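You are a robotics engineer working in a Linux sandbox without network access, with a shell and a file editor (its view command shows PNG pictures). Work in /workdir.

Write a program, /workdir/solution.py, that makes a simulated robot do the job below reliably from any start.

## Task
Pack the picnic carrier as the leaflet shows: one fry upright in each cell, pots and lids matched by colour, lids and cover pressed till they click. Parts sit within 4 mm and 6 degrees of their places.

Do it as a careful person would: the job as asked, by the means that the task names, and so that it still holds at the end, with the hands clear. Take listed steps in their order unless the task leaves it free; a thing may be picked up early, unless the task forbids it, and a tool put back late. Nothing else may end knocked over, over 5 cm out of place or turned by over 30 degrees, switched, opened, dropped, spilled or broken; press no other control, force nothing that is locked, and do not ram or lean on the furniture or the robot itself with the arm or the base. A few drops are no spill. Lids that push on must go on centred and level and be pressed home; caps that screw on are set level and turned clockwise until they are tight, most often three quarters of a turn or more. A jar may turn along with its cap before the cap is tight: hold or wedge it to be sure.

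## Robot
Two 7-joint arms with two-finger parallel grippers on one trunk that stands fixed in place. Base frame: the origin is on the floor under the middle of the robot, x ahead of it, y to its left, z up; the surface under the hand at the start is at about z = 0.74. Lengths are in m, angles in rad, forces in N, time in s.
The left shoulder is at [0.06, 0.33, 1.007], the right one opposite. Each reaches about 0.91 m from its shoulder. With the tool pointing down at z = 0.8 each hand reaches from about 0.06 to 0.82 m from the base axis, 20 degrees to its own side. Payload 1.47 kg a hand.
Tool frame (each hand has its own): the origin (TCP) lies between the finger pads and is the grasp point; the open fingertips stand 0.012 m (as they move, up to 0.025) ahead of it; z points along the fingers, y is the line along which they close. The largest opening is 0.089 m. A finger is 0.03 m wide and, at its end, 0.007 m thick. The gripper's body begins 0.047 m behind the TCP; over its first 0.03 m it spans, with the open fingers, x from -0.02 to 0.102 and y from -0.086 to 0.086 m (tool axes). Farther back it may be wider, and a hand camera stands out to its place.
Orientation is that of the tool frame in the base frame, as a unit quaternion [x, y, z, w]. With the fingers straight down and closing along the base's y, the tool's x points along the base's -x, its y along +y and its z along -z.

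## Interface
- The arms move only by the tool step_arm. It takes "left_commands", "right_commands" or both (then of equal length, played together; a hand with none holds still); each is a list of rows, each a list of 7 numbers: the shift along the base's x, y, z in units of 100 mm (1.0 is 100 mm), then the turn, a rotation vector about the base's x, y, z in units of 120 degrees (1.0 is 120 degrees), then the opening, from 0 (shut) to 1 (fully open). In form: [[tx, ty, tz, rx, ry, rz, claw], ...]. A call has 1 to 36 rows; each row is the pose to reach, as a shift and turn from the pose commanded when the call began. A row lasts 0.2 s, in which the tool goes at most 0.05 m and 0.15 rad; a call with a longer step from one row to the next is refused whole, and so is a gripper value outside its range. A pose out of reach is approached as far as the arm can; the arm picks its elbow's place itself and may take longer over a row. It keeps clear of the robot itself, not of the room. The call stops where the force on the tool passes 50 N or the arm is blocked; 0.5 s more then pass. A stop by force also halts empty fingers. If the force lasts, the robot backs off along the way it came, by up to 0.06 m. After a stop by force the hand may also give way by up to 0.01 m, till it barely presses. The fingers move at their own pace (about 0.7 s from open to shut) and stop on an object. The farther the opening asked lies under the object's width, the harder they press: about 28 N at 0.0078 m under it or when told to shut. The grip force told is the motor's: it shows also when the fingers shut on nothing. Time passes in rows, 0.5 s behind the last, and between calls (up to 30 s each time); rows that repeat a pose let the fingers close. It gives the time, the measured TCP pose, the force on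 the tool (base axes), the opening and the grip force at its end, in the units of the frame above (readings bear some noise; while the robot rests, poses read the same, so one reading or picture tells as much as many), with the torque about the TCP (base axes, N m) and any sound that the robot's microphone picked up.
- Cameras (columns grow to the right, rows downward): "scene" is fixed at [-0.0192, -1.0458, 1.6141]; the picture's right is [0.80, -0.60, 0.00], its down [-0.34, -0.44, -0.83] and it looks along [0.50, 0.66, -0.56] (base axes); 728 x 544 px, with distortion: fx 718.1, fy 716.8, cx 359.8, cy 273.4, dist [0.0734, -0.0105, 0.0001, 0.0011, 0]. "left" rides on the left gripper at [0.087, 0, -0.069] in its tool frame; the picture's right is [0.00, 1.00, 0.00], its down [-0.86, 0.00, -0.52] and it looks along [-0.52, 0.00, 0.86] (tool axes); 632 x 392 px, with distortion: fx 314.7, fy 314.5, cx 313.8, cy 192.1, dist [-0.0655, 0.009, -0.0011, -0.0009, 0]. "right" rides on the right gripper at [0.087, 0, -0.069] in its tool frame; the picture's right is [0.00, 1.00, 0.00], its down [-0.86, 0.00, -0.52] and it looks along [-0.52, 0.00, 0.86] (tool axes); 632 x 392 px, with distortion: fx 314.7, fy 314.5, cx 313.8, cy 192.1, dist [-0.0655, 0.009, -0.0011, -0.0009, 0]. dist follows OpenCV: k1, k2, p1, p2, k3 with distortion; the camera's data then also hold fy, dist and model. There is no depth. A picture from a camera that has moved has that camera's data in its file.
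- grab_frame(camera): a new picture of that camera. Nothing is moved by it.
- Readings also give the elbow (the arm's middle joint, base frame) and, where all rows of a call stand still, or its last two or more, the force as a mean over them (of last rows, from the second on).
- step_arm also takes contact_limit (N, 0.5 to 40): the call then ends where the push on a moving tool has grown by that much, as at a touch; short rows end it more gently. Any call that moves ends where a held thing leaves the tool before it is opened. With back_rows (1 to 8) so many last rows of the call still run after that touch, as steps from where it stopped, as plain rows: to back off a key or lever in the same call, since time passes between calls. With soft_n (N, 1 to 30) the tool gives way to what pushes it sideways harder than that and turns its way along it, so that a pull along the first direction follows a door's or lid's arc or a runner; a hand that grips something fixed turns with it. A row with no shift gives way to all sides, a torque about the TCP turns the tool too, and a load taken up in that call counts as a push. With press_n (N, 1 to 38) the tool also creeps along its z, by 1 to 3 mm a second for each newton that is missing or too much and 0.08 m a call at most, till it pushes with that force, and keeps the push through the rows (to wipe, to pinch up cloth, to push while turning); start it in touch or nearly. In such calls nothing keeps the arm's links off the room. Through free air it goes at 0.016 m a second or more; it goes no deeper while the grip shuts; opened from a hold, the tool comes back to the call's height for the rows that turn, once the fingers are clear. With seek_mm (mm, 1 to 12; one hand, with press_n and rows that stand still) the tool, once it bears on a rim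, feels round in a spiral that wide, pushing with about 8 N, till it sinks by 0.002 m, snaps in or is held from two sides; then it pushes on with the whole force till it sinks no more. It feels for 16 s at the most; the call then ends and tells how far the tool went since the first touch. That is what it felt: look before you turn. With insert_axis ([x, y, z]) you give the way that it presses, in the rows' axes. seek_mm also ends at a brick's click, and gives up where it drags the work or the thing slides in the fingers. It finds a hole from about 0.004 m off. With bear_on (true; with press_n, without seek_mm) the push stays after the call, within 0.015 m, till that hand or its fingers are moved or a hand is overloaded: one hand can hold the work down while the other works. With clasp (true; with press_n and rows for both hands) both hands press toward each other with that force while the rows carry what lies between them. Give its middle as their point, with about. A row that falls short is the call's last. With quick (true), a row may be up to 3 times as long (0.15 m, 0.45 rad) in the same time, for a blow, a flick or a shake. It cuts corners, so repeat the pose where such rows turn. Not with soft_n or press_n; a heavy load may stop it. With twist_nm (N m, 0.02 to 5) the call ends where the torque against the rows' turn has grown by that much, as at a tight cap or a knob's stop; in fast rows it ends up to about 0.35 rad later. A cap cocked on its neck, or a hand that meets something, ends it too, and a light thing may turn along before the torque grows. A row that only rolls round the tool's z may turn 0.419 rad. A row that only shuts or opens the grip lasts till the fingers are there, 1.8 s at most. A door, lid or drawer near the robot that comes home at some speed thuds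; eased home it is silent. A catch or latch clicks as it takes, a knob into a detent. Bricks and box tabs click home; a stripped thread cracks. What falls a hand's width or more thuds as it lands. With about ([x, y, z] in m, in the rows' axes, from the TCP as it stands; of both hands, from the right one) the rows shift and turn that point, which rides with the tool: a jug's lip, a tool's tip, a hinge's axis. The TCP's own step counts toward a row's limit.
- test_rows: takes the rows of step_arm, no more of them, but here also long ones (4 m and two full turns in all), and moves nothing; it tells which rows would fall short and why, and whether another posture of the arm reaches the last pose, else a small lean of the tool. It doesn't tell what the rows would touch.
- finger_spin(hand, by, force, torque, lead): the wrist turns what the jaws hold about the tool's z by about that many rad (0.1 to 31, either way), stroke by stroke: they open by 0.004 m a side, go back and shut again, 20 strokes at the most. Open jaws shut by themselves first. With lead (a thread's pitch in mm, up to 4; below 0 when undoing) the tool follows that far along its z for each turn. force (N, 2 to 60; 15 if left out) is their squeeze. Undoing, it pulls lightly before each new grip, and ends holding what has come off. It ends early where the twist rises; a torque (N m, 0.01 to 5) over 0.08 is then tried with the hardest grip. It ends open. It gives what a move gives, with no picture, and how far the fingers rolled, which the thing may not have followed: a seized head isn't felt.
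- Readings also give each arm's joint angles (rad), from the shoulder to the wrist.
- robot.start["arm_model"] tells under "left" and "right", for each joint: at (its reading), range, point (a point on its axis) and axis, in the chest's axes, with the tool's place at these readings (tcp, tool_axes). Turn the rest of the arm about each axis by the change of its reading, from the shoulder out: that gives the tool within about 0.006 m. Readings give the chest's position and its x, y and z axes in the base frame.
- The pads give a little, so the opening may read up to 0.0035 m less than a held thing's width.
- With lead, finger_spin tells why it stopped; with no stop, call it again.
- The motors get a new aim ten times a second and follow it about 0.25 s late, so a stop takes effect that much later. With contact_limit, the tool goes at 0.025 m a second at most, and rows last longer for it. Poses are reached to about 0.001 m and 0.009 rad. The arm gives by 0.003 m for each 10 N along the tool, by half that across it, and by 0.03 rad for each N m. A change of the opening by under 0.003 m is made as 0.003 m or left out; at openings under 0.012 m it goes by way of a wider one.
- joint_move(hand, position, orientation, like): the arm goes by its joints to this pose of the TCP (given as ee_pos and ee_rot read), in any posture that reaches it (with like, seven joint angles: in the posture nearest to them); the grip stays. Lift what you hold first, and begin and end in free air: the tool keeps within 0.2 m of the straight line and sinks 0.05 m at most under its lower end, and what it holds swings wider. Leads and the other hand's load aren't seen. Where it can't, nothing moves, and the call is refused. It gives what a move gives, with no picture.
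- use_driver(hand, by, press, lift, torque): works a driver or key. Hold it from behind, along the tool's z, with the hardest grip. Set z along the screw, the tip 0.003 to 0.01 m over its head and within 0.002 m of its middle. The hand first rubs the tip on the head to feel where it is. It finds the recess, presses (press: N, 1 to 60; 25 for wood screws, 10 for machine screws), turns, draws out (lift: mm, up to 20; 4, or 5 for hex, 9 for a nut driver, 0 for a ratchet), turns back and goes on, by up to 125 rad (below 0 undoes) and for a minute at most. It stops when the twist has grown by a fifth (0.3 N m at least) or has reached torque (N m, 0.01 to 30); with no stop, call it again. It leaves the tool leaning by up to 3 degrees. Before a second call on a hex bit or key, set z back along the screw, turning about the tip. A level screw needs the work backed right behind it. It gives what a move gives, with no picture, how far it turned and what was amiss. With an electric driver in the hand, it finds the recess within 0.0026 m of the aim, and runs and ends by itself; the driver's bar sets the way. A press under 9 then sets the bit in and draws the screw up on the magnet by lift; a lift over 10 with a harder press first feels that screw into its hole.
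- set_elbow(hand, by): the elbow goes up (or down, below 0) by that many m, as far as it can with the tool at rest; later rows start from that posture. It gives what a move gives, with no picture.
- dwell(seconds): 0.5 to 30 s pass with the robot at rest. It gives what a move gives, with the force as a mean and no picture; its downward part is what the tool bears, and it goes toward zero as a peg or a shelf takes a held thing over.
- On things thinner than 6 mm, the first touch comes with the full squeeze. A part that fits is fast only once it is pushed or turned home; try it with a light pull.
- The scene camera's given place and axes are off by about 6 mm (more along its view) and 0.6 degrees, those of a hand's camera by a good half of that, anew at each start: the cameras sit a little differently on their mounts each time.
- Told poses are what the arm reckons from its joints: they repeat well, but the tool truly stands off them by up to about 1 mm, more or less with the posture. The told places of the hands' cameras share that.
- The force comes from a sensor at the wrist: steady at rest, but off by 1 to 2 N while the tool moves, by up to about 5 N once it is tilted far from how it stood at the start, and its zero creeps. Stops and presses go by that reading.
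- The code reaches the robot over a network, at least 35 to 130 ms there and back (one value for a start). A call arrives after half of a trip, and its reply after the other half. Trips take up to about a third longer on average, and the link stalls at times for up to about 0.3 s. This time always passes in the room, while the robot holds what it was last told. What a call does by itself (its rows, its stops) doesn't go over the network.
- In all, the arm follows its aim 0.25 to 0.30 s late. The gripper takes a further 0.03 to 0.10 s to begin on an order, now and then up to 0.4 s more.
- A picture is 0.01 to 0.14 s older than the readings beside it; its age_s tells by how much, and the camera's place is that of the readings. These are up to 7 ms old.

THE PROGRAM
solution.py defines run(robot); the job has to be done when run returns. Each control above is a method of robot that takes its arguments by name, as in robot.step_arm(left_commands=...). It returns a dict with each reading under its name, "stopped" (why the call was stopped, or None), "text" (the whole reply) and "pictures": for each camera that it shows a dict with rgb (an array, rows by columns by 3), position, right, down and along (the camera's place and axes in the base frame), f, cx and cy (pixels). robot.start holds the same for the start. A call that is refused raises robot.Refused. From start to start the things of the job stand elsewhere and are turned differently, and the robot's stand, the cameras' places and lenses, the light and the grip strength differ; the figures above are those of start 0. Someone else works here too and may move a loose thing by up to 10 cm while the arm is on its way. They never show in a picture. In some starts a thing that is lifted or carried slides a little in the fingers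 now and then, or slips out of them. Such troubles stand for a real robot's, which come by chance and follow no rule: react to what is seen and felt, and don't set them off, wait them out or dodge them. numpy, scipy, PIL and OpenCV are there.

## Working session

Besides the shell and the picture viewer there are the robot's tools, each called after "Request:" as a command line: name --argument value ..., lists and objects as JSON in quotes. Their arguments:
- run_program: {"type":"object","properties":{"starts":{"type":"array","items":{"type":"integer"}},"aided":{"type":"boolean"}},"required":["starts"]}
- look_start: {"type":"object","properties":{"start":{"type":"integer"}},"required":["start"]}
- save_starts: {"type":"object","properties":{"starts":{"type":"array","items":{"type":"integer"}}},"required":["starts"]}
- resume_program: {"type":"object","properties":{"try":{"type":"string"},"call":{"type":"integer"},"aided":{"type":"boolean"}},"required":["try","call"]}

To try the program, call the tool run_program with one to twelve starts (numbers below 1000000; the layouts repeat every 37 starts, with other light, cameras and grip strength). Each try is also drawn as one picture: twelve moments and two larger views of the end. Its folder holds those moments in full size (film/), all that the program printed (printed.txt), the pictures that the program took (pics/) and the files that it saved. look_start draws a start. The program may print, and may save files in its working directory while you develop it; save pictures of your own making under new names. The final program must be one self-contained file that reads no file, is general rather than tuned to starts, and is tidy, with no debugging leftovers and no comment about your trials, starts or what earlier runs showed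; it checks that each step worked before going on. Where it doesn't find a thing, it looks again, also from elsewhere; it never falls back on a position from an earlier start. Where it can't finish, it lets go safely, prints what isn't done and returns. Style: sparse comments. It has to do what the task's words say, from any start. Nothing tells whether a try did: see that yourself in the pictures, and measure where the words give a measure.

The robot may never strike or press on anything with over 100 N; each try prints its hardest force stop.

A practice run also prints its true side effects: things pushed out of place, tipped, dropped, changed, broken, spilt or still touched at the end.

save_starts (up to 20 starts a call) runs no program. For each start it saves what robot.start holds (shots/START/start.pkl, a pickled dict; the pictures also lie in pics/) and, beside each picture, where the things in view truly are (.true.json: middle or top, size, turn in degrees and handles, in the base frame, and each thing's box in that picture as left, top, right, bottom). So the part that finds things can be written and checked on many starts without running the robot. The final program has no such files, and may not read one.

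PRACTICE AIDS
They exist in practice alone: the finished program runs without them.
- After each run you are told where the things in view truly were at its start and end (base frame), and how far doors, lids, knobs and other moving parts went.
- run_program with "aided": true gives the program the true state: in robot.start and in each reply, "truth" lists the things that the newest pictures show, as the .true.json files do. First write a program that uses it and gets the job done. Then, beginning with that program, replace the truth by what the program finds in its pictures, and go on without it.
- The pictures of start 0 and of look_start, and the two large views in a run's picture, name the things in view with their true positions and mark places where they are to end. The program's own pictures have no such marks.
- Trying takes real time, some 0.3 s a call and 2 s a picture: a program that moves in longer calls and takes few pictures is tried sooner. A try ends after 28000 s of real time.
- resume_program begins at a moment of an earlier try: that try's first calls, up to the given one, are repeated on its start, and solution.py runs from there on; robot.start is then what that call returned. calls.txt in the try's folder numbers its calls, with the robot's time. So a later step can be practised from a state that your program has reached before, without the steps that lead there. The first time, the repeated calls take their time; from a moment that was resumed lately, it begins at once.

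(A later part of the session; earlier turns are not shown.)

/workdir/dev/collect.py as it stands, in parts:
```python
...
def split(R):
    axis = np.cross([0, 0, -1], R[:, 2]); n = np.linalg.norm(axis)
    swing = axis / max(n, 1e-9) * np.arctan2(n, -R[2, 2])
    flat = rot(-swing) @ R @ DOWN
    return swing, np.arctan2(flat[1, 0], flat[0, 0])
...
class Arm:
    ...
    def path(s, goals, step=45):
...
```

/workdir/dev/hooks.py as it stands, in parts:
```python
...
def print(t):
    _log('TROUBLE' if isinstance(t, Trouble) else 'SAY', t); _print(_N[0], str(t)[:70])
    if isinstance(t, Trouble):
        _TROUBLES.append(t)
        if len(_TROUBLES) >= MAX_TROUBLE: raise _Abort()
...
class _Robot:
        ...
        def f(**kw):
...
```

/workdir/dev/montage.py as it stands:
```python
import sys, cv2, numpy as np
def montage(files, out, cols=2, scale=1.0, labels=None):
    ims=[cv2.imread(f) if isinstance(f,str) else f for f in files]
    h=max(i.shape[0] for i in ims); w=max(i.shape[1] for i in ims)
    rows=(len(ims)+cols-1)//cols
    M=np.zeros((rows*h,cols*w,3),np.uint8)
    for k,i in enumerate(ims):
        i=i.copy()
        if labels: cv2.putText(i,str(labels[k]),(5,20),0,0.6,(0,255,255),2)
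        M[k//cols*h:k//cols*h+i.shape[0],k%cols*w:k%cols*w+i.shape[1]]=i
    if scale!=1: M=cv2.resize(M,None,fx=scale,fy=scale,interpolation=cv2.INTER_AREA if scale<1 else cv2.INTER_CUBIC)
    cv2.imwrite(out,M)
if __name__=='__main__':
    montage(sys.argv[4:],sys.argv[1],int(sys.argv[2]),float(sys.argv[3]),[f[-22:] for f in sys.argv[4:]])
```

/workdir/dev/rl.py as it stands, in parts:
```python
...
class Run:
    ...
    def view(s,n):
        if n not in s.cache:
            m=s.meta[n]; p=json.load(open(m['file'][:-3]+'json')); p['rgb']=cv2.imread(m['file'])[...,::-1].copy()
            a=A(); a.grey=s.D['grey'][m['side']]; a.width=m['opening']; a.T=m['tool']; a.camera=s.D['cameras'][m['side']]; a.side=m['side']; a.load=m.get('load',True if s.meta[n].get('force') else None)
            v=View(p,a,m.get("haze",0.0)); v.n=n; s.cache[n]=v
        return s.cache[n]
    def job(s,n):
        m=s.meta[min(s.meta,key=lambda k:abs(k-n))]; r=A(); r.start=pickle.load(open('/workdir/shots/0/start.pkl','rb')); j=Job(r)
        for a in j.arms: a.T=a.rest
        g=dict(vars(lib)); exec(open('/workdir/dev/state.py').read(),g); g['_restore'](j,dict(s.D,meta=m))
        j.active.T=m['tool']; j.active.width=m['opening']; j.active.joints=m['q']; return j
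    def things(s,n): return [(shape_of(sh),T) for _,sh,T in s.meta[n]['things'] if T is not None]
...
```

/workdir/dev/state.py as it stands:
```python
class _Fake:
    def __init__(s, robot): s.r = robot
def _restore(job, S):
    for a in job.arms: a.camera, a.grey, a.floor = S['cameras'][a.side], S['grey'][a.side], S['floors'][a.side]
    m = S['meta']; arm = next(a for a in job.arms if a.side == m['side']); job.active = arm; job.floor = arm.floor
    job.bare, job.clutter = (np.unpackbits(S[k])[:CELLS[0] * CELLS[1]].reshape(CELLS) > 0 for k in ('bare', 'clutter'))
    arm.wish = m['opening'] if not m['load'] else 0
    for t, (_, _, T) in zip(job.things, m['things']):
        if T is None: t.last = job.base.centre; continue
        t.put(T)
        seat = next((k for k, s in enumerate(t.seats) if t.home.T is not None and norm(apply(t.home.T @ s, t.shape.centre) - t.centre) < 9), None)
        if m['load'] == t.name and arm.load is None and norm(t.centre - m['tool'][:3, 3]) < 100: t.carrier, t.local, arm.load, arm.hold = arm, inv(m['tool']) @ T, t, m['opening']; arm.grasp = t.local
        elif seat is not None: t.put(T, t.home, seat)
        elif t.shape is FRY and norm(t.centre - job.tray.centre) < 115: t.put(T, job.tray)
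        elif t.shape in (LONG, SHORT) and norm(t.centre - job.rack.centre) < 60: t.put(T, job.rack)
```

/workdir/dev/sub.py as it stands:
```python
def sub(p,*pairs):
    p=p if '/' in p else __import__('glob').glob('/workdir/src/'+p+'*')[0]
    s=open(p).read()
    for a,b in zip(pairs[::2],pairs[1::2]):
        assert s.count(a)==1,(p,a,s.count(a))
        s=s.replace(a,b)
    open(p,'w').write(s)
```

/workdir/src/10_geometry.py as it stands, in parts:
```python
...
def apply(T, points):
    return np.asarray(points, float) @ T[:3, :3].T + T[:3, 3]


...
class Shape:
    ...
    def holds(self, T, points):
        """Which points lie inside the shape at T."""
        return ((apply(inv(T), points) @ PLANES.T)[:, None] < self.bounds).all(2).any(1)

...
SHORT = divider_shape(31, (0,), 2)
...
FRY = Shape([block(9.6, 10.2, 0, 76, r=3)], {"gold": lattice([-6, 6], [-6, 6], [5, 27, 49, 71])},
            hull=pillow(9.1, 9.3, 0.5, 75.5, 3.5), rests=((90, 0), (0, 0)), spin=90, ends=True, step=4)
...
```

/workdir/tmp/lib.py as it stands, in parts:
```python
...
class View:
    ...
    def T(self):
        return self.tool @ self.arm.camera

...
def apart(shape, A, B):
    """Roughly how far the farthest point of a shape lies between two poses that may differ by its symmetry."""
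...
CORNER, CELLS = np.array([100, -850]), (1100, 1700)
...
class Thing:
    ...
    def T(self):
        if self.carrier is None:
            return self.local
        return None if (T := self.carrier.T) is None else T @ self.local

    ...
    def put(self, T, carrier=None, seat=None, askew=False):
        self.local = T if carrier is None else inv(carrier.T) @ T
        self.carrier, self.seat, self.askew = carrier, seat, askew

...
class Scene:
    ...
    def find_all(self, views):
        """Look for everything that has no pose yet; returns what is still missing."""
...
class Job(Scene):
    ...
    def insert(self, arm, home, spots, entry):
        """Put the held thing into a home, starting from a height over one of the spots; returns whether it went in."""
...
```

```bash
cd /workdir && cat dev/hooks.py dev/build.py dev/cases.py; ls dev tmp | head -120
```

```text
# ================================================================ DEV HOOKS
import time as _time, pickle as _pickle, traceback as _tb, sys as _sys
np.set_printoptions(suppress=True)
_LOG = open('log.txt', 'w'); _META = []; _N = [0]; _T0 = _time.time(); _TRUTH = [None]; _JOB = [None]; _TROUBLES = []
VERBOSE = True; MAX_TROUBLE = 7; STOP_AFTER = None
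class _Abort(BaseException): pass
def _log(*a): _LOG.write('[%d %.0fs] ' % (_N[0], _time.time() - _T0) + ' '.join(map(str, a)) + '\n'); _LOG.flush()
_print = print
def print(t):
    _log('TROUBLE' if isinstance(t, Trouble) else 'SAY', t); _print(_N[0], str(t)[:70])
    if isinstance(t, Trouble):
        _TROUBLES.append(t)
        if len(_TROUBLES) >= MAX_TROUBLE: raise _Abort()
def _show(T): return 'None' if T is None else '(%.1f %.1f %.1f yaw %.1f tilt %.1f)' % (*T[:3, 3], np.degrees(np.arctan2(T[1, 0], T[0, 0])), min(angle(T[:3, 2], np.array([0, 0, 1.])), 999))
def _name(shape):
    shape = shape.members[0][0]
    return next((k for k, v in globals().items() if v is shape), None) or shape.colour + ('pot' if shape in POTS.values() else 'lid')
def _lean(arm, T): return 'lean %.0f bear %.0f slack %.0f' % (np.copysign(angle(T[:3, 2], np.array([0, 0, -1.])), T[2, 0]), np.degrees(arm.bearing(T)), arm.slack(T))
class _Robot:
    def __init__(s, r): s.r = r; s.start = r.start; s.Refused = r.Refused
    def __getattr__(s, k):
        def f(**kw):
            _N[0] += 1
            try: out = getattr(s.r, k)(**kw)
            except s.Refused as e: _log('  REFUSED', k, str(e)[:200]); raise
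            if out.get('truth'): _TRUTH[0] = out['truth']
            if k == 'test_rows' and 'short' in out['text']: _log('  test:', out['text'][:200])
            if k in ('step_arm', 'joint_move'):
                d = kw.get('hand') or ('left' if 'left_commands' in kw else 'right')
                _log('    step' if k == 'step_arm' else '  joint_move', d[0], len(kw.get(d + '_commands', '')), (np.array(out[d + '_ee_pos']) * 1000).round(1), 'F', out[d + '_wrist_force'], 'w', out[d + '_opening'], 'q', np.round(out[d + '_joint angles'], 1), (out['stopped'] or '')[:90], *[l[:150] for l in out['text'].split('\n') if l.startswith('heard') or 'short' in l])
            return out
        return f
_look = Arm.look
def look(s, haze=0.0):
    v = _look(s, haze)
    v.n = _N[0]
    _META.append(dict(n=v.n, haze=haze, load=s.load and s.load.name, side=s.side, tool=v.tool, opening=v.opening, truth=_TRUTH[0], q=s.joints, things=[(t.name, _name(t.shape), t.T) for t in _JOB[0].things]))
    return v
Arm.look = look
_FITS = []
def _err(shape, U):
    c = min((np.array(t['centre']) * 1000 - apply(U, shape.centre) for t in _TRUTH[0] or [] if 'centre' in t), key=norm, default=None)
    return -c if c is not None and norm(c) < 15 else None
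def _keep(who, shape, T, U, q, views, others, spread):
    _FITS.append(dict(who=who, n=_N[0], shape=_name(shape), members=[(_name(s), t) for s, t in shape.members[1:]], T=T, U=U, q=q, views=[v.n for v in views], others=[(_name(s), t) for s, t in others], spread=spread, err=_err(shape, U), err0=_err(shape, T)))
_fit = fit
def fit(shape, T, views, others, spread):
    U, q = _fit(shape, T, views, others, spread)
    who = _sys._getframe(1).f_code.co_qualname
    if 'stands' in who: _log('    placing end q %.2f' % q) if q > 0.55 else None
    who = 'grip' if 'check_grip' in who else 'refit' if who == 'Scene.refit' else None
    if who:
        R = views[-1].tool[:3, :3].T if who == 'grip' else np.eye(3); e = _err(shape, U)
        _log('   ', who, _name(shape), 'q %.2f' % q, 'd', (R @ (apply(U, shape.centre) - apply(T, shape.centre))).round(1), 'r', (R @ np.degrees(rotvec(U @ inv(T)))).round(1), '' if e is None else 'err ' + str((R @ e).round(1)))
        _keep(who, shape, T, U, q, views, others, spread)
    return U, q
_search = search
def search(shape, views, others, guesses, *a):
    T, q = _search(shape, views, others, guesses, *a)
    _log('   search', _name(shape), len(views), len(guesses), 'q %.2f' % q, _show(T))
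    if T is not None: _keep('search', shape, T, T, q, best_views(shape, T, views), others, None)
    return T, q
def _wrap(cls, name, before=None, after=None):
    f = getattr(cls, name, None)
    if f is None: return
    def g(s, *a, **k):
        if before: _log(before(s, *a, **k))
        t = _time.time()
        out = f(s, *a, **k)
        if after: _log(after(s, out, *a, **k), '%.1fs' % (_time.time() - t))
        return out
    setattr(cls, name, g)
def _plan(p): return '%s cost %.1f w %.0f pick[%.1f %s open %.0f] place[%.1f %s open %.0f seat %s drop %s]' % (p.arm.side, p.cost, p.width, p.pick.cost, _lean(p.arm, p.pick.tool), p.pick.opening, p.place.cost, _lean(p.arm, p.place.tool), p.place.opening, p.place.spot.seat, p.place.spot.drop) + (' PARK ' + _show(p.place.spot.pose) if p.place.spot.seat is None else '')
def _packed(s, o, t):
    if STOP_AFTER and STOP_AFTER in t.name: raise _Abort()
    return 'PACKED %s %s' % (t.name, o)
_wrap(Job, 'pack', lambda s, t: 'PACK ' + t.name + ' ' + _show(t.T), _packed)
_wrap(Job, 'choose', None, lambda s, o, t: '  plan ' + _plan(o))
_wrap(Job, 'take', None, lambda s, o, *a: '  took w %.1f q %s' % (o.arm.width, o.arm.joints.round(1)))
_wrap(Job, 'placing', None, lambda s, o, a, *r: '   placing ' + ('NONE' if o.tool is None else '%.1f %s seat %s drop %s' % (o.cost, _lean(a, o.tool), o.spot.seat, o.spot.drop)))
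_wrap(Job, 'descend', None, lambda s, o, a, *r: '   descend short %.1f' % o)
_wrap(Job, 'insert', None, lambda s, o, *r: '  insert %s' % o)
_wrap(Job, 'press', None, lambda s, o, t, f: '  press %d proud %.1f clicks %s' % (f, o, [a.clicks for a in s.arms]))
def _true(s, t):
    if not _TRUTH[0] or t.T is None or t.seat is None: return ''
    def near(x, key): return min((u for u in _TRUTH[0] if 'centre' in u and key in u['name']), key=lambda u: norm(np.array(u['centre']) * 1000 - x.centre), default=None)
    a, h = near(t, t.name.split()[-1] if t.shape is not FRY else 'zucch'), near(t.home, t.home.name.split()[-1])
    if a is None or h is None: return ''
    d = (np.array(a['centre']) - h['centre']) * 1000; c = t.home.T[:3, :3] @ (apply(t.seats[t.seat], t.shape.centre) - t.home.shape.centre)
    return 'TRUE off %s yaw %.0f tilt %s' % ((d - c).round(1), (a['yaw'] - h['yaw'] + 45) % 90 - 45 if t.shape.spin else 0, a.get('tilt'))
_wrap(Job, 'inspect', None, lambda s, o, t: '  inspect %s %.2f local %s %s' % (t.name, o, _show(t.local), _true(s, t)))
_wrap(Job, 'straighten', None, lambda s, o, t: 'STRAIGHT %s astray %s' % (o, o and t.astray()))
_wrap(Job, 'recover', lambda s, t: 'RECOVER ' + t.name, lambda s, o, t: 'RECOVERED ' + _show(t.T))
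_wrap(Job, 'draw_near', None, lambda s, o: 'DRAWN base ' + _show(s.base.T))
_wrap(Job, 'survey', None, lambda s, o: 'SURVEY floors %s base %s missing %s' % (np.round([a.floor for a in s.arms], 1), _show(s.base.T), [t.name for t in s.things if t.T is None]))
_init = Job.__init__
def init(s, robot): _init(s, robot); _JOB[0] = s
Job.__init__ = init
_run = run
def run(robot):
    try: _run(_Robot(robot))
    except _Abort: _log('ABORT')
    except Exception: _log(_tb.format_exc()); _print(_tb.format_exc()[-500:])
    j = _JOB[0]
    cv2.imwrite('chart.png', (j.bare * 100 + j.clutter * 255 + (j.relief().maps[0] > j.floor + 1) * ~j.clutter * 80).astype(np.uint8)[::-2, ::-2])
    _pickle.dump(dict(meta=_META, fits=_FITS, cameras={a.side: a.camera for a in j.arms}, floors={a.side: a.floor for a in j.arms}, grey={a.side: a.grey for a in j.arms}, bare=np.packbits(j.bare), clutter=np.packbits(j.clutter)), open('dev.pkl', 'wb'))
    _log('END')
# ---- drop injection (practice only): INJECT = {name part: probability}
INJECT = {}; _RNG = np.random.default_rng(int(abs(_time.time() * 1000)) % 100000); _DONE = {}; ROWS = (6, 30); ONCE = 1
_lift = Job.lift
def lift(s, thing):
    spot = _lift(s, thing); a = thing.carrier; a._left = None
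    p = next((v for k, v in INJECT.items() if k in thing.name), 0)
    if _DONE.get(id(thing), 0) < 1:
        _DONE[id(thing)] = 1
        if _RNG.random() < p: a._left = int(_RNG.integers(*ROWS)) - 5
    return spot
Job.lift = lift
_play = Arm.play
def play(s, poses, **o):
    left = getattr(s, '_left', None)
    if s.load and left is not None:
        if o: left = 0; poses = [s.aim] * 3
        if left < len(poses):
            s._left = None; poses = (list(poses) + poses[-1:] * 3)[:left + 3]; c = s.commands(poses)
            for r in list(c.values())[0][left:]: r[6] = min(1.0, (s.width + 9) / SPAN)
            _log('INJECT', s.load.name, 'row', left); r = s.robot.step_arm(**c); thing, s.load = s.load, None; s.read(r); s.load = thing; s.aim = s.T
            return _play(s, [s.aim] * 2)
        s._left -= len(poses)
    return _play(s, poses, **o)
Arm.play = play
def GO_ON(limit=5):
    global MAX_TROUBLE
    MAX_TROUBLE = 999; pack = Job.pack; pr = globals()['print']
    class Skip(Exception): pass
    def p(s, t):
        n0 = len(_TROUBLES)
        def pr2(x):
            pr(x)
            if len(_TROUBLES) - n0 > limit: raise Skip()
        if t.home.T is None or t.home is not s.base and t.home.seat is None or getattr(t, '_failed', 0): return True
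        globals()['print'] = pr2
        try: ok = pack(s, t)
        except Skip: ok = False
        except Exception: _log(_tb.format_exc()); ok = False
        globals()['print'] = pr
        if not ok:
            _log('FAILED', t.name); t._failed = 1; s.retreat()
            for a in s.arms:
                if a.load: a.load.lose(); a.load = None; a.grip(SPAN)
        return True
    Job.pack = p; st = Job.straighten
    Job.straighten = lambda s, f: f.seat is None or st(s, f) or True
    dn = Job.draw_near; Job.draw_near = lambda s: s.holder.seat is not None and dn(s)
_wrap(Job, 'drag', lambda s, t: 'DRAG ' + t.name + ' ' + _show(t.T))
def UNTIL(word):
    pack = Job.pack
    def p(s, t):
        if word in t.name: raise _Abort()
        return pack(s, t)
    Job.pack = p
import glob,sys
src=''.join(open(f).read() for f in sorted(glob.glob('/workdir/src/*.py'))).rstrip()+'\n'
open('/workdir/tmp/lib.py','w').write(src)
if __name__=='__main__':
    open('/workdir/solution.py','w').write(src+(open('/workdir/dev/hooks.py').read()+''.join('\n'+a.replace('\\n','\n') for a in sys.argv[2:])+'\n' if sys.argv[1:2]==['dev'] else ''))
"""first searches after a drop: cases(prefixes, word) yields (label, job, thing, views, true centre)"""
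import sys,time,re; sys.path.insert(0,'/workdir/dev')
from rl import *
KEY={'fry':'zucchini fry','white pot':'mayonnaise pot','purple pot':'horseradish pot','yellow pot':'mustard pot','white lid':'white pot lid','purple lid':'purple pot lid','yellow lid':'yellow pot lid','shaker':'shaker','holder':'holder','cover':'cover'}
def cases(pres,word='',only=None,after=('left the fingers',)):
    for f in sorted(g for p in pres for g in glob.glob('/workdir/runs/%s*/log.txt'%p)):
        R=None; last=''
        for l in open(f):
            if 'TROUBLE' in l: last=l
            m=re.search(r'^\[(\d+) \d+s\] RECOVER (.*)',l)
            if m and word in m[2] and any(a in last for a in after):
                last=''; R=R or Run(os.path.dirname(f)); ns=[n for n in sorted(R.meta) if n>int(m[1])][:3]; name=m[2].strip()
                if len(ns)<3: continue
                label='%s:%d'%(os.path.basename(R.folder),ns[-1])
                if only and not any(o in label for o in only): continue
                j=R.job(ns[-1]); t=next(t for t in j.things if t.name==name and t.T is None); views=[R.view(n) for n in ns]
                C=views[1].T; t.last=C[:3,3]+C[:3,2]*(j.floor+20-C[2,3])/C[2,2]
                known=[o.centre for o in j.things if o.name==name and o.T is not None]
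                tr=[u for n in ns for u in R.meta[n]['truth'] or [] if 'centre' in u and KEY.get(name,name) in u['name'] and all(norm(np.array(u['centre'])*1000-k)>9 for k in known)]
                yield label,j,t,views,(tr[-1] if tr else None)
if __name__=='__main__':
    ims=[]
    for label,j,t,views,tr in cases(sys.argv[1].split(','),sys.argv[2],sys.argv[3:]):
        t0=time.time(); j.update(views,t.last); q=j.relocate(t,views,around(t.last,190))
        print(label,t.name,'q %.2f'%q,show(t.T) if q else '','seat %s'%t.seat if t.seat is not None else 'rack' if t.carrier is j.rack else '','| err %.1f tilt %s'%(norm(t.centre-np.array(tr['centre'])*1000) if q else -1,tr.get('tilt')) if tr else '','%.0fs'%(time.time()-t0),flush=True)
        if q: ims.append(np.hstack([draw(v,[(t.shape,t.T)],j.others(t),crop=True,size=140,text=label[9:]) for v in views]))
    if ims:
        ims+=[ims[0]*0]*(-len(ims)%3); cv2.imwrite('/workdir/tmp/o.png',np.vstack([np.hstack(ims[i:i+3]) for i in range(0,len(ims),3)]))
dev:
arm1.py
build.py
cam.py
cases.py
close0.pkl
collect.py
data.py
ev.sh
exp_common.py
fl.sh
fr.py
fs.py
geo.py
grip.pkl
hooks.py
lg.sh
lib0.py
m_base.py
m_grip.py
m_holder.py
m_leftbase.py
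m_rest.py
m_rest2.py
m_rest3.py
m_rest4.py
montage.py
off.py
pp.py
res.py
rl.py
showpk.py
sift_ba.py
st.py
state.py
sub.py
truth.py

tmp:
b.pkl
base.png
cal.pkl
col.py
cover.png
e.py
found.pkl
fries.png
fry_cases.pkl
fry_prof.pkl
h.pkl
holder.png
ice.png
lib.py
m.png
m1.png
m2.png
mount0.pkl
o.png
o1.png
plate.py
pots.png
rack.png
reach.py
s1.py
s2.py
s3.py
s4.py
s5.py
s6.py
src_016
src_017
src_022
src_v1
t1.py
t10.py
t2.py
t3.py
t3b.py
t4.py
t5.py
t6.py
t7.py
t8.py
t9.py
u1.py
u2.py
v1.py
v2.py
v3.py
v4.py
v5.py
v6.py
```

```bash
cd /workdir && cat dev/sub.py && python - <<'E'
import sys; sys.path.insert(0,'dev')
from sub import sub
sub('20', '''    points, foot = apply(T, shape.paint[shape.colour]), apply(T, shape.centre)
    foot[2] = apply(T, shape.corners)[:, 2].min() + 3
    return any(other.holds(at, points).mean() > 0.15 or other.holds(at, foot[None])[0] for other, at in others)
''','''    points, foot = apply(T, shape.paint[shape.colour]), apply(T, [shape.centre - T[2, :3] * (shape.half - 3)])
    return any(other.holds(at, points).mean() > 0.15 or other.holds(at, foot)[0] for other, at in others)
''')
E
python dev/build.py && timeout 560 python dev/cases.py 021,022 lid
```

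```text
def sub(p,*pairs):
    p=p if '/' in p else __import__('glob').glob('/workdir/src/'+p+'*')[0]
    s=open(p).read()
    for a,b in zip(pairs[::2],pairs[1::2]):
        assert s.count(a)==1,(p,a,s.count(a))
        s=s.replace(a,b)
    open(p,'w').write(s)
021_start1:175 white lid q 0.75 (478.1 -183.5 751.2 yaw 0.1 tilt 17.3)   8s
021_start1:750 purple lid q 0.89 (483.8 -162.4 742.4 yaw -0.4 tilt 0.0)   1s
021_start16:161 white lid q 0.84 (536.7 -91.7 748.3 yaw 1.4 tilt 16.8)   8s
021_start16:651 purple lid q 0.86 (627.2 93.3 780.8 yaw 126.7 tilt 0.0) seat 0  5s
021_start26:183 white lid q 0.86 (577.1 -109.4 740.6 yaw -0.3 tilt 0.0)   3s
021_start26:252 yellow lid q 0.85 (608.4 -25.8 781.2 yaw -68.9 tilt 0.2) seat 0  6s
021_start34:242 purple lid q 0.77 (581.4 55.0 758.6 yaw 0.3 tilt 175.7)   5s
021_start8:222 yellow lid q 0.92 (440.9 -132.2 741.4 yaw 0.4 tilt 0.0)   1s
022_start128:210 white lid q 0.84 (627.5 -104.2 740.1 yaw 0.6 tilt 0.0)   2s
```

```bash
cd /workdir && cat tmp/t9.py; cat dev/rl.py; ls runs
```

```text
import sys; sys.path.insert(0,'/workdir/dev')
from rl import *
import time
for r in sorted(glob.glob('/workdir/runs/01[67]_*')):
    R=Run(r); ns=sorted(R.meta); V=[R.view(n) for n in ns[:8]]; j=R.job(ns[19]); old=[f.centre for f in j.fries]; T0=j.tray.T
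    for f in j.fries+[j.tray]: f.put(None)
    t=time.time(); q=j.find(j.tray,V,WORKSPACE); qs=[j.find(f,V,around(j.tray.centre,115),floor=12.5) for f in j.fries]
    print(r[-11:],'%.2f'%q,(j.tray.T-T0)[:2,3],np.round(np.array(qs)*100),max(min(norm(f.centre-o) for o in old) for f in j.fries if f.T is not None).round(1),'%.1fs'%(time.time()-t))
R=Run('017_start0'); j=R.job(484); V=[R.view(n) for n in (478,481,484)]; j.refit(j.tray,V)
f=next(f for f in j.fries if f.T is None); f.last=np.array([666.,305,800]); t=time.time(); print(j.relocate(f,V,around(f.last,190)),f.centre,show(f.T),f.askew,time.time()-t)
p=j.choose(f); print(p.cost,p.place.spot.seat)
"""offline loader of a dev run: R=Run(folder); R.view(n); R.fits"""
import sys,glob,json,pickle,os; sys.path[:0]=['/workdir/dev','/workdir/tmp']
import build
from lib import *
import lib
from montage import montage
np.set_printoptions(suppress=True,precision=1,linewidth=200)
def shape_of(name):
    return getattr(lib,name) if hasattr(lib,name) else POTS[name[:-3]] if name.endswith('pot') else LIDS[name[:-3]]
class A: pass
class Run:
    def __init__(s,folder):
        s.folder=folder if os.path.exists(folder) else '/workdir/runs/'+folder
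        s.D=pickle.load(open(s.folder+'/dev.pkl','rb')); s.fits=s.D['fits']
        files=sorted((f for f in glob.glob(s.folder+'/pics/*.png') if not os.path.basename(f).startswith('000_') and 'scene' not in f),key=lambda f:int(os.path.basename(f).split('_')[0]))
        s.meta={m['n']:dict(m,file=f) for m,f in zip(s.D['meta'],files[-len(s.D['meta']):])}; s.cache={}
    def view(s,n):
        if n not in s.cache:
            m=s.meta[n]; p=json.load(open(m['file'][:-3]+'json')); p['rgb']=cv2.imread(m['file'])[...,::-1].copy()
            a=A(); a.grey=s.D['grey'][m['side']]; a.width=m['opening']; a.T=m['tool']; a.camera=s.D['cameras'][m['side']]; a.side=m['side']; a.load=m.get('load',True if s.meta[n].get('force') else None)
            v=View(p,a,m.get("haze",0.0)); v.n=n; s.cache[n]=v
        return s.cache[n]
    def job(s,n):
        m=s.meta[min(s.meta,key=lambda k:abs(k-n))]; r=A(); r.start=pickle.load(open('/workdir/shots/0/start.pkl','rb')); j=Job(r)
        for a in j.arms: a.T=a.rest
        g=dict(vars(lib)); exec(open('/workdir/dev/state.py').read(),g); g['_restore'](j,dict(s.D,meta=m))
        j.active.T=m['tool']; j.active.width=m['opening']; j.active.joints=m['q']; return j
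    def things(s,n): return [(shape_of(sh),T) for _,sh,T in s.meta[n]['things'] if T is not None]
def show(T): return '(%.1f %.1f %.1f yaw %.1f tilt %.1f)'%(*T[:3,3],np.degrees(np.arctan2(T[1,0],T[0,0])),angle(T[:3,2],np.array([0,0,1.])))
def draw(v,things=(),others=(),crop=False,size=632,gain=1.2,text=''):
    uv=np.vstack([np.zeros((0,2))]+[v.project(v.edges(s,T,[o for o in others if o[1] is not T])[0]) for s,T in things])
    if crop:
        al=np.vstack([v.project(apply(T,s.corners)) for s,T in things]); c=(al.max(0)+al.min(0))/2; h=np.ptp(al,axis=0).max()/2*1.15+6; k=size/(2*h); o=c-h; W=H=size
    else: k=size/632; o=np.zeros(2); W,H=size,int(392*k)
    im=cv2.warpAffine(v.rgb[...,::-1].copy(),np.array([[k,0,-o[0]*k],[0,k,-o[1]*k]]),(W,H),flags=cv2.INTER_CUBIC); im=np.clip(im*gain,0,255).astype(np.uint8)
    for p in (uv-o)*k: cv2.circle(im,tuple((p*16).astype(int).tolist()),14,(255,0,255),-1,cv2.LINE_AA,4)
    cv2.putText(im,text or str(v.n),(4,14),0,0.5,(0,0,255),1,cv2.LINE_AA)
    return im
if __name__=='__main__':
    # rl.py RUN cols size n[:fit] ...   n:f draws the fits made on that picture, n:a all things
    R=Run(sys.argv[1]); ims=[]
    for a in sys.argv[4:]:
        n,*k=a.split(':'); n=min(R.meta,key=lambda m:abs(m-int(n))); v=R.view(n)
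        if k==['a']: th=R.things(n); ims.append(draw(v,th,th,size=int(sys.argv[3])))
        elif k:
            F=[f for f in R.fits if n in f['views'] and (k[0]=='f' or k[0] in f['shape'] or k[0] in f['who'])]
            F=list({f['shape']:f for f in F}.values())
            im=draw(v,size=int(sys.argv[3]))
            for f in F:
                uv=v.project(v.edges(shape_of(f['shape']),f['U'],[(shape_of(s),T) for s,T in f['others']])[0])*int(sys.argv[3])/632
                for p in uv: cv2.circle(im,tuple((p*16).astype(int).tolist()),14,(255,0,255),-1,cv2.LINE_AA,4)
            ims.append(im)
        else: ims.append(draw(v,size=int(sys.argv[3])))
    c=int(sys.argv[2]); ims+=[ims[0]*0]*(-len(ims)%c)
    cv2.imwrite('/workdir/tmp/o.png',np.vstack([np.hstack(ims[i:i+c]) for i in range(0,len(ims),c)]))
003_start4
004_start0
005_start0
006_start0
007_start0
008_start0
009_start0
010_start0
010_start7
011_start18
012_start1
012_start12
012_start13
012_start16
012_start25
012_start27
012_start3
012_start33
012_start36
012_start5
012_start7
012_start8
013_start1
014_start1
014_start16
014_start26
014_start5
015_start1
015_start16
016_start0
016_start13
016_start18
016_start22
016_start26
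016_start3
016_start34
016_start5
016_start7
016_start8
017_start0
017_start12
017_start13
017_start22
017_start36
017_start5
017_start7
017_start8
018_start5
019_start5
020_start5
021_start1
021_start16
021_start26
021_start3
021_start34
021_start8
022_start113
022_start117
022_start120
022_start121
022_start122
022_start125
022_start126
022_start128
022_start130
022_start131
```

View /workdir/tmp/o.png

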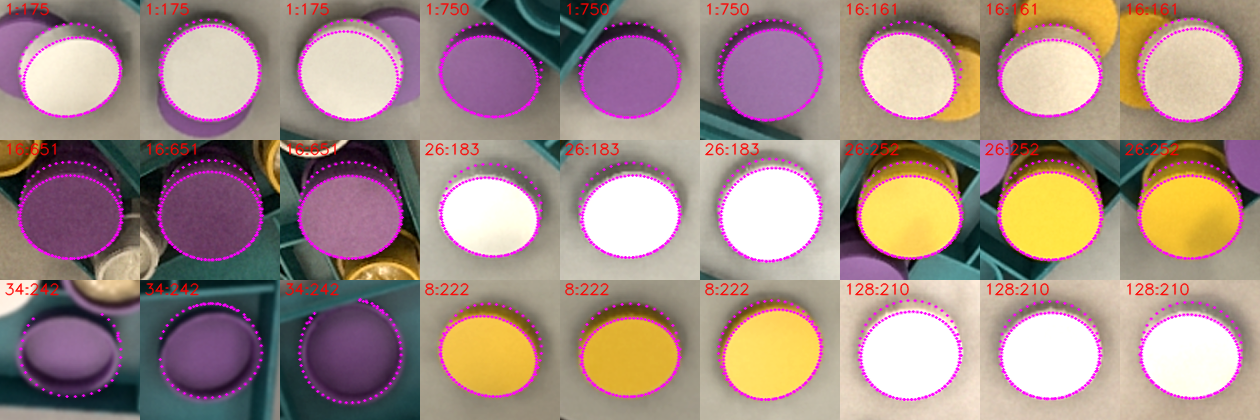

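```bash
cd /workdir && cp tmp/o.png tmp/o1.png; cat > tmp/sv.py <<'E'
import sys; sys.path.insert(0,'/workdir/dev')
from rl import *
import time
for r in sorted(g for p in sys.argv[1].split(',') for g in glob.glob('/workdir/runs/%s*'%p)):
    R=Run(r); ns=sorted(R.meta); V=[R.view(n) for n in ns[:8]]; j=R.job(ns[18]); old={id(t):t.T for t in j.things}; oldf=[f.centre for f in j.fries if f.T is not None]
    for t in j.things[::-1]:
        if t is not j.base: t.put(None)
    j.bare=j.clutter=np.zeros(CELLS,bool); j.floor=np.mean([a.floor for a in j.arms])
    t0=time.time(); miss=j.find_all(V)
    out=[]
    for t in j.things:
        if t.T is None or old[id(t)] is None: continue
        d=min(norm(t.centre-o) for o in oldf) if t.shape is FRY else min(apart(t.shape,t.T,old[id(s)]) for s in j.shorts) if t.shape is SHORT else apart(t.shape,t.T,old[id(t)])
        if d>3: out.append('%s %.1f'%(t.name,d))
    print(r[-12:],'missing',[t.name for t in miss],out,'%.0fs'%(time.time()-t0),flush=True)
E
timeout 570 python tmp/sv.py 022,021,017
```

```text
s/017_start0 missing [] ['tray 5.1'] 9s
/017_start12 missing [] ['tray 4.7'] 8s
/017_start13 missing [] ['tray 4.7'] 8s
/017_start22 missing [] ['tray 4.4'] 7s
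/017_start36 missing [] ['leaflet 8.1', 'tray 5.1'] 8s
s/017_start5 missing [] ['tray 5.2'] 9s
s/017_start7 missing [] ['tray 5.0'] 7s
s/017_start8 missing [] ['leaflet 4.3', 'tray 5.1'] 7s
s/021_start1 missing [] [] 8s
/021_start16 missing [] [] 9s
/021_start26 missing [] [] 8s
s/021_start3 missing [] [] 8s
/021_start34 missing [] [] 9s
s/021_start8 missing [] [] 7s
022_start113 missing [] [] 9s
022_start117 missing [] [] 9s
022_start120 missing [] [] 9s
022_start121 missing [] ['leaflet 3.9'] 7s
022_start122 missing [] [] 8s
022_start125 missing [] [] 11s
022_start126 missing [] [] 11s
022_start128 missing [] ['leaflet 10.5'] 8s
022_start130 missing [] [] 11s
022_start131 missing [] [] 8s
```

```bash
cd /workdir && cat dev/ev.sh dev/fl.sh dev/lg.sh dev/st.py; dev/ev.sh 022_start130 470 520
```

```text
#!/bin/bash
# ev.sh RUN from to : events only
W=${W:-135} /workdir/dev/lg.sh $1 $2 $3 | grep -v "refit BASE\|refit HOLDER\|refit RACK\|refit TRAY\|search.*q 0.[0123]\|descend\|RECOVER \|placing end\|test:" | sed -E 's/ bear -?[0-9]+//g; s/ open [0-9]+//g'
#!/bin/bash
# fl.sh RUN: short story of the fries
W=200 /workdir/dev/lg.sh $1 ${2:-0} ${3:-9999} all | awk '/PACK fry/{f=1} /PACK cover/{f=0} f' | grep -E "inspect|TROUBLE|took w|insert| plan |placing [0-9]" | awk '/ plan /{p=$0;next} /placing/{l=$0;next} /took/{sub(/.*pick/,"",p); sub(/ place.*/,"",p); printf "%s w%s %s", $1,$4,p; next} /insert/{split(l,a," "); printf " -> lean %s seat %s drop %s %s;", a[5],a[11],a[13],$3; next} {sub(/inspect fry/,""); sub(/local/,""); sub(/ 4.0 /," "); sub(/ tilt 0.0\)/,")"); print " " $0}' | sed -E 's/ bear -?[0-9]+ slack -?[0-9]+//; s/TRUE off//; s/ +/ /g'
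#!/bin/bash
# lg.sh RUN from to [all]: compact log between call numbers
f=/workdir/runs/$1/log.txt
awk -v a=${2:-0} -v b=${3:-99999} '{n=substr($1,2)+0; if ($1 ~ /^\[/) cur=n; if (cur>=a && cur<=b) print}' $f | { if [ -z "$4" ]; then grep -v "    step\|joint_move\| placing [0-9]"; else cat; fi; } | sed -E 's/^\[([0-9]+) [0-9]+s\]/\1/; s/ [0-9.]+s$//; s/-0\. /0 /g; s/([0-9])\. /\1 /g; s/\.\]/]/g; s/ +/ /g; s/\[ /[/g; s/ \]/]/g; s/ r \[-?0(\.[012])? -?0(\.[012])? -?0(\.[012])?\]//' | cut -c1-${W:-170}
import sys,glob,re,pickle,numpy as np
np.set_printoptions(suppress=True,precision=1,linewidth=200)
runs=sorted(glob.glob('/workdir/runs/'+sys.argv[1]+'*'))
for r in runs:
    L=open(r+'/log.txt').read().split('\n'); out=[]
    for l in L:
        m=re.match(r'\[(\d+) .*inspect (.*?) ([\d.]+) local .*TRUE off \[(.*?)\] yaw (\S+) tilt (\S+)',l)
        if m:
            d=np.array(m[4].split(),float); t=float(m[6]); t=min(t,180-t)
            if m[2]=='fry' or np.linalg.norm(d)>2.5 or t>2 or float(m[3])<0.45: out.append('%s%s:%.1f%s%s%s'%('' if m[2]=='fry' else m[2],m[1] if m[2]!='fry' else '',np.linalg.norm(d),' y%s'%m[5] if abs(float(m[5]))>3 else '',' t%d'%t if t>2 else '',' q'+m[3] if float(m[3])<0.45 else ''))
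    D=pickle.load(open(r+'/dev.pkl','rb')); M={m['n']:m for m in D['meta']}; sl=[]
    for f in D['fits']:
        if f['who']=='grip' and f['err0'] is not None:
            R=M[f['views'][0]]['tool'][:3,:3].T
            if np.linalg.norm(f['err0'])>3 and (not sl or sl[-1][0]!=f['n']): sl.append((f['n'],f['shape'],(R@-f['err0']).round().astype(int).tolist()))
    E={s:np.array([f['err'] for f in D['fits'] if f['shape']=='BASE' and f['who']=='refit' and f['err'] is not None and f['q']>0.36 and M[f['views'][0]]['side']==s]).reshape(-1,3) for s in ('left','right')}
    print(r.split('/')[-1],'|',', '.join(out),'\n    slid',sl[:9],'\n    base',*['%s %s max %.1f'%(s[0],e.mean(0),np.linalg.norm(e-e.mean(0),axis=1).max()) for s,e in E.items() if len(e)])
479 refit FRY q 0.43 d [-1.6 1.3 0] 
479 search FRY 1 1 q 0.44 (444.0 77.1 740.9 yaw 47.9 tilt 0.0)
479 refit FRY q 0.43 d [0 0 -0] 
479 search FRY 1 1 q 0.44 (443.9 77.2 740.9 yaw 46.8 tilt 0.0)
479 plan left cost 2.9 w 19 pick[0.0 lean 0 slack 260] place[1.1 lean -0 slack 87 seat 4 drop 0]
484 TROUBLE the grip on the fry missed
485 plan left cost 3.1 w 19 pick[0.2 lean 0 slack 260] place[1.1 lean -0 slack 87 seat 4 drop 0]
499 refit FRY q 0.19 d [0.3 -2.2 0] 
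499 refit FRY q 0.18 d [0.3 -2.1 0] 
499 TROUBLE the fry is not where it was
510 search FRY 3 2 q 0.60 (397.0 27.7 750.5 yaw 134.4 tilt 90.0)
510 search FRY 3 2 q 0.73 (396.9 28.2 749.0 yaw 136.2 tilt 92.3)
510 search FRY 3 2 q 0.44 (566.1 124.5 771.1 yaw 2.4 tilt 90.8)
510 RECOVERED (396.9 28.2 749.0 yaw 136.2 tilt 92.3)
510 plan right cost 10.2 w 19 pick[2.2 lean 43 slack 360] place[3.9 lean -45 slack 220 seat 4 drop 4]
```

```bash
cd /workdir && dev/lg.sh 022_start130 440 486 all | cut -c1-150 | tail -42; python dev/rl.py 022_start130 3 420 464:FRY 470:FRY 479:FRY
```

```text
445 step l 18 [559.7 26.7 879.9] F [0.0, 2.0, 1.6] w 0.02 q [-0.7 0.8 1.1 2 0.2 0.5 1.7] stopped in row 6 (left hand): the force on the tool changed b
445 descend short 44.2
446 step l 3 [560.9 27.4 887.9] F [-0.1, 2.1, 0.0] w 0.02 q [-0.7 0.7 1.2 2 0.2 0.5 1.7] 
446 insert False
446 placing NONE
446 placing 2.4 lean -45 bear 72 slack 160 seat None drop 0.0
447 step l 4 [560.4 27.2 892.6] F [-0.2, 2.1, 0.1] w 0.02 q [-0.7 0.7 1.2 2 0.2 0.5 1.7] 
448 step l 16 [483.7 114.1 832.9] F [-0.2, 2.3, 0.2] w 0.02 q [-0.7 0.9 1.1 1.8 -0.1 1.2 1.2] 
449 step l 12 [484.4 113.1 821.8] F [0.0, 2.1, 0.6] w 0.02 q [-0.7 0.9 1.1 1.8 -0.1 1.2 1.2] stopped in row 9 (left hand): the force on the tool chang
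449 descend short 6.9
450 step l 2 [484.4 113.1 821.8] F [-0.2, 2.1, 0.4] w 0.0288 q [-0.7 0.9 1.1 1.8 -0.1 1.2 1.2] 
450 plan left cost 2.9 w 19 pick[0.0 lean 0 bear 74 slack 250 open 34] place[1.1 lean -0 bear -52 slack 87 open 28 seat 4 drop 0]
451 step l 5 [484.4 113.2 857.5] F [0.0, 2.3, 0.4] w 0.0288 q [-0.7 0.9 1.1 1.8 -0.1 1.2 1.2] 
452 step l 21 [329.8 399.9 1060] F [-0.2, 1.7, -0.4] w 0.0288 q [-2.2 1.1 2.4 2.3 -0.6 1.8 0.5] 
453 joint_move l 0 [329.8 399.9 1060.2] F [-0.2, 1.9, -0.3] w 0.0288 q [-0.2 -0.7 0 2.4 0 1.5 -0.2] 
455 step l 19 [421.1 128.4 873.9] F [-0.2, 2.1, -0.4] w 0.0347 q [0.2 -0.2 0.4 2.7 0.2 0.3 -0.2] 
458 step l 10 [413.7 99.9 873.2] F [-0.4, 2.1, -0.5] w 0.0347 q [-0.1 -0.2 0.8 2.6 -0.1 0.4 0.8] 
461 step l 16 [441.8 148.9 873.6] F [-0.1, 1.7, 0.1] w 0.0347 q [0.3 -0.2 0.1 2.6 0.5 0.5 -1.1] 
464 step l 22 [469.6 100 878.3] F [0.0, 1.6, -0.2] w 0.0347 q [0.2 0.1 0.3 2.2 0 0.8 1.3] 
466 refit FRY q 0.10 d [-2.2 1.1 0] 
466 search FRY 1 1 q 0.45 (445.4 75.9 741.1 yaw 45.2 tilt 0.0)
466 refit FRY q 0.46 d [0 0 0] 
466 search FRY 1 1 q 0.46 (445.0 76.1 740.9 yaw 38.0 tilt 0.0)
466 plan left cost 2.9 w 19 pick[0.0 lean -0 bear 79 slack 258 open 34] place[1.1 lean -0 bear -52 slack 87 open 28 seat 4 drop 0]
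468 step l 19 [399.2 108 873.1] F [0.0, 1.8, -0.3] w 0.0347 q [0.4 -0.2 0.2 2.7 0.2 0.3 -0.1] 
471 step l 10 [388.7 79.9 873.8] F [-0.1, 2.1, -0.5] w 0.0347 q [0.1 -0.2 0.6 2.6 -0.2 0.4 0.8] 
474 step l 16 [420.7 126.6 873.8] F [-0.1, 1.8, -0.3] w 0.0347 q [0.5 -0.2 0 2.6 0.5 0.5 -1] 
477 step l 23 [445 76.3 877.7] F [-0.3, 1.9, -0.4] w 0.0347 q [0.4 0.1 0.2 2.2 0 0.8 1.4] 
479 refit FRY q 0.43 d [-1.6 1.3 0] 
479 search FRY 1 1 q 0.44 (444.0 77.1 740.9 yaw 47.9 tilt 0.0)
479 refit FRY q 0.43 d [0 0 -0] 
479 search FRY 1 1 q 0.44 (443.9 77.2 740.9 yaw 46.8 tilt 0.0)
479 plan left cost 2.9 w 19 pick[0.0 lean 0 bear 79 slack 260 open 34] place[1.1 lean -0 bear -52 slack 87 open 28 seat 4 drop 0]
481 step l 5 [443.7 76.8 852.8] F [-0.2, 1.9, -0.4] w 0.0347 q [0.4 0.1 0.2 2.2 0 0.8 1.4] 
482 step l 11 [444.3 76.8 822.1] F [-0.3, 1.8, -0.6] w 0.0347 q [0.4 0.2 0.2 2.3 -0.1 0.7 1.4] 
482 descend short 0.2
483 step l 2 [444.3 76.8 822.1] F [-0.1, 1.7, -0.6] w 0.0 q [0.4 0.2 0.2 2.3 -0.1 0.7 1.4] 
484 step l 2 [444.3 76.8 822.1] F [-0.2, 1.7, -0.5] w 0.034 q [0.4 0.2 0.2 2.3 -0.1 0.7 1.4] 
484 TROUBLE the grip on the fry missed
485 step l 5 [443.7 77 846.9] F [-0.2, 1.8, -0.5] w 0.034 q [0.4 0.1 0.2 2.2 0 0.8 1.4] 
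485 plan left cost 3.1 w 19 pick[0.2 lean 0 bear -11 slack 260 open 34] place[1.1 lean -0 bear -52 slack 87 open 28 seat 4 drop 0]
486 step l 4 [443.7 77.1 852.9] F [-0.1, 1.8, -0.5] w 0.034 q [0.4 0.1 0.2 2.2 0 0.8 1.4] 
```

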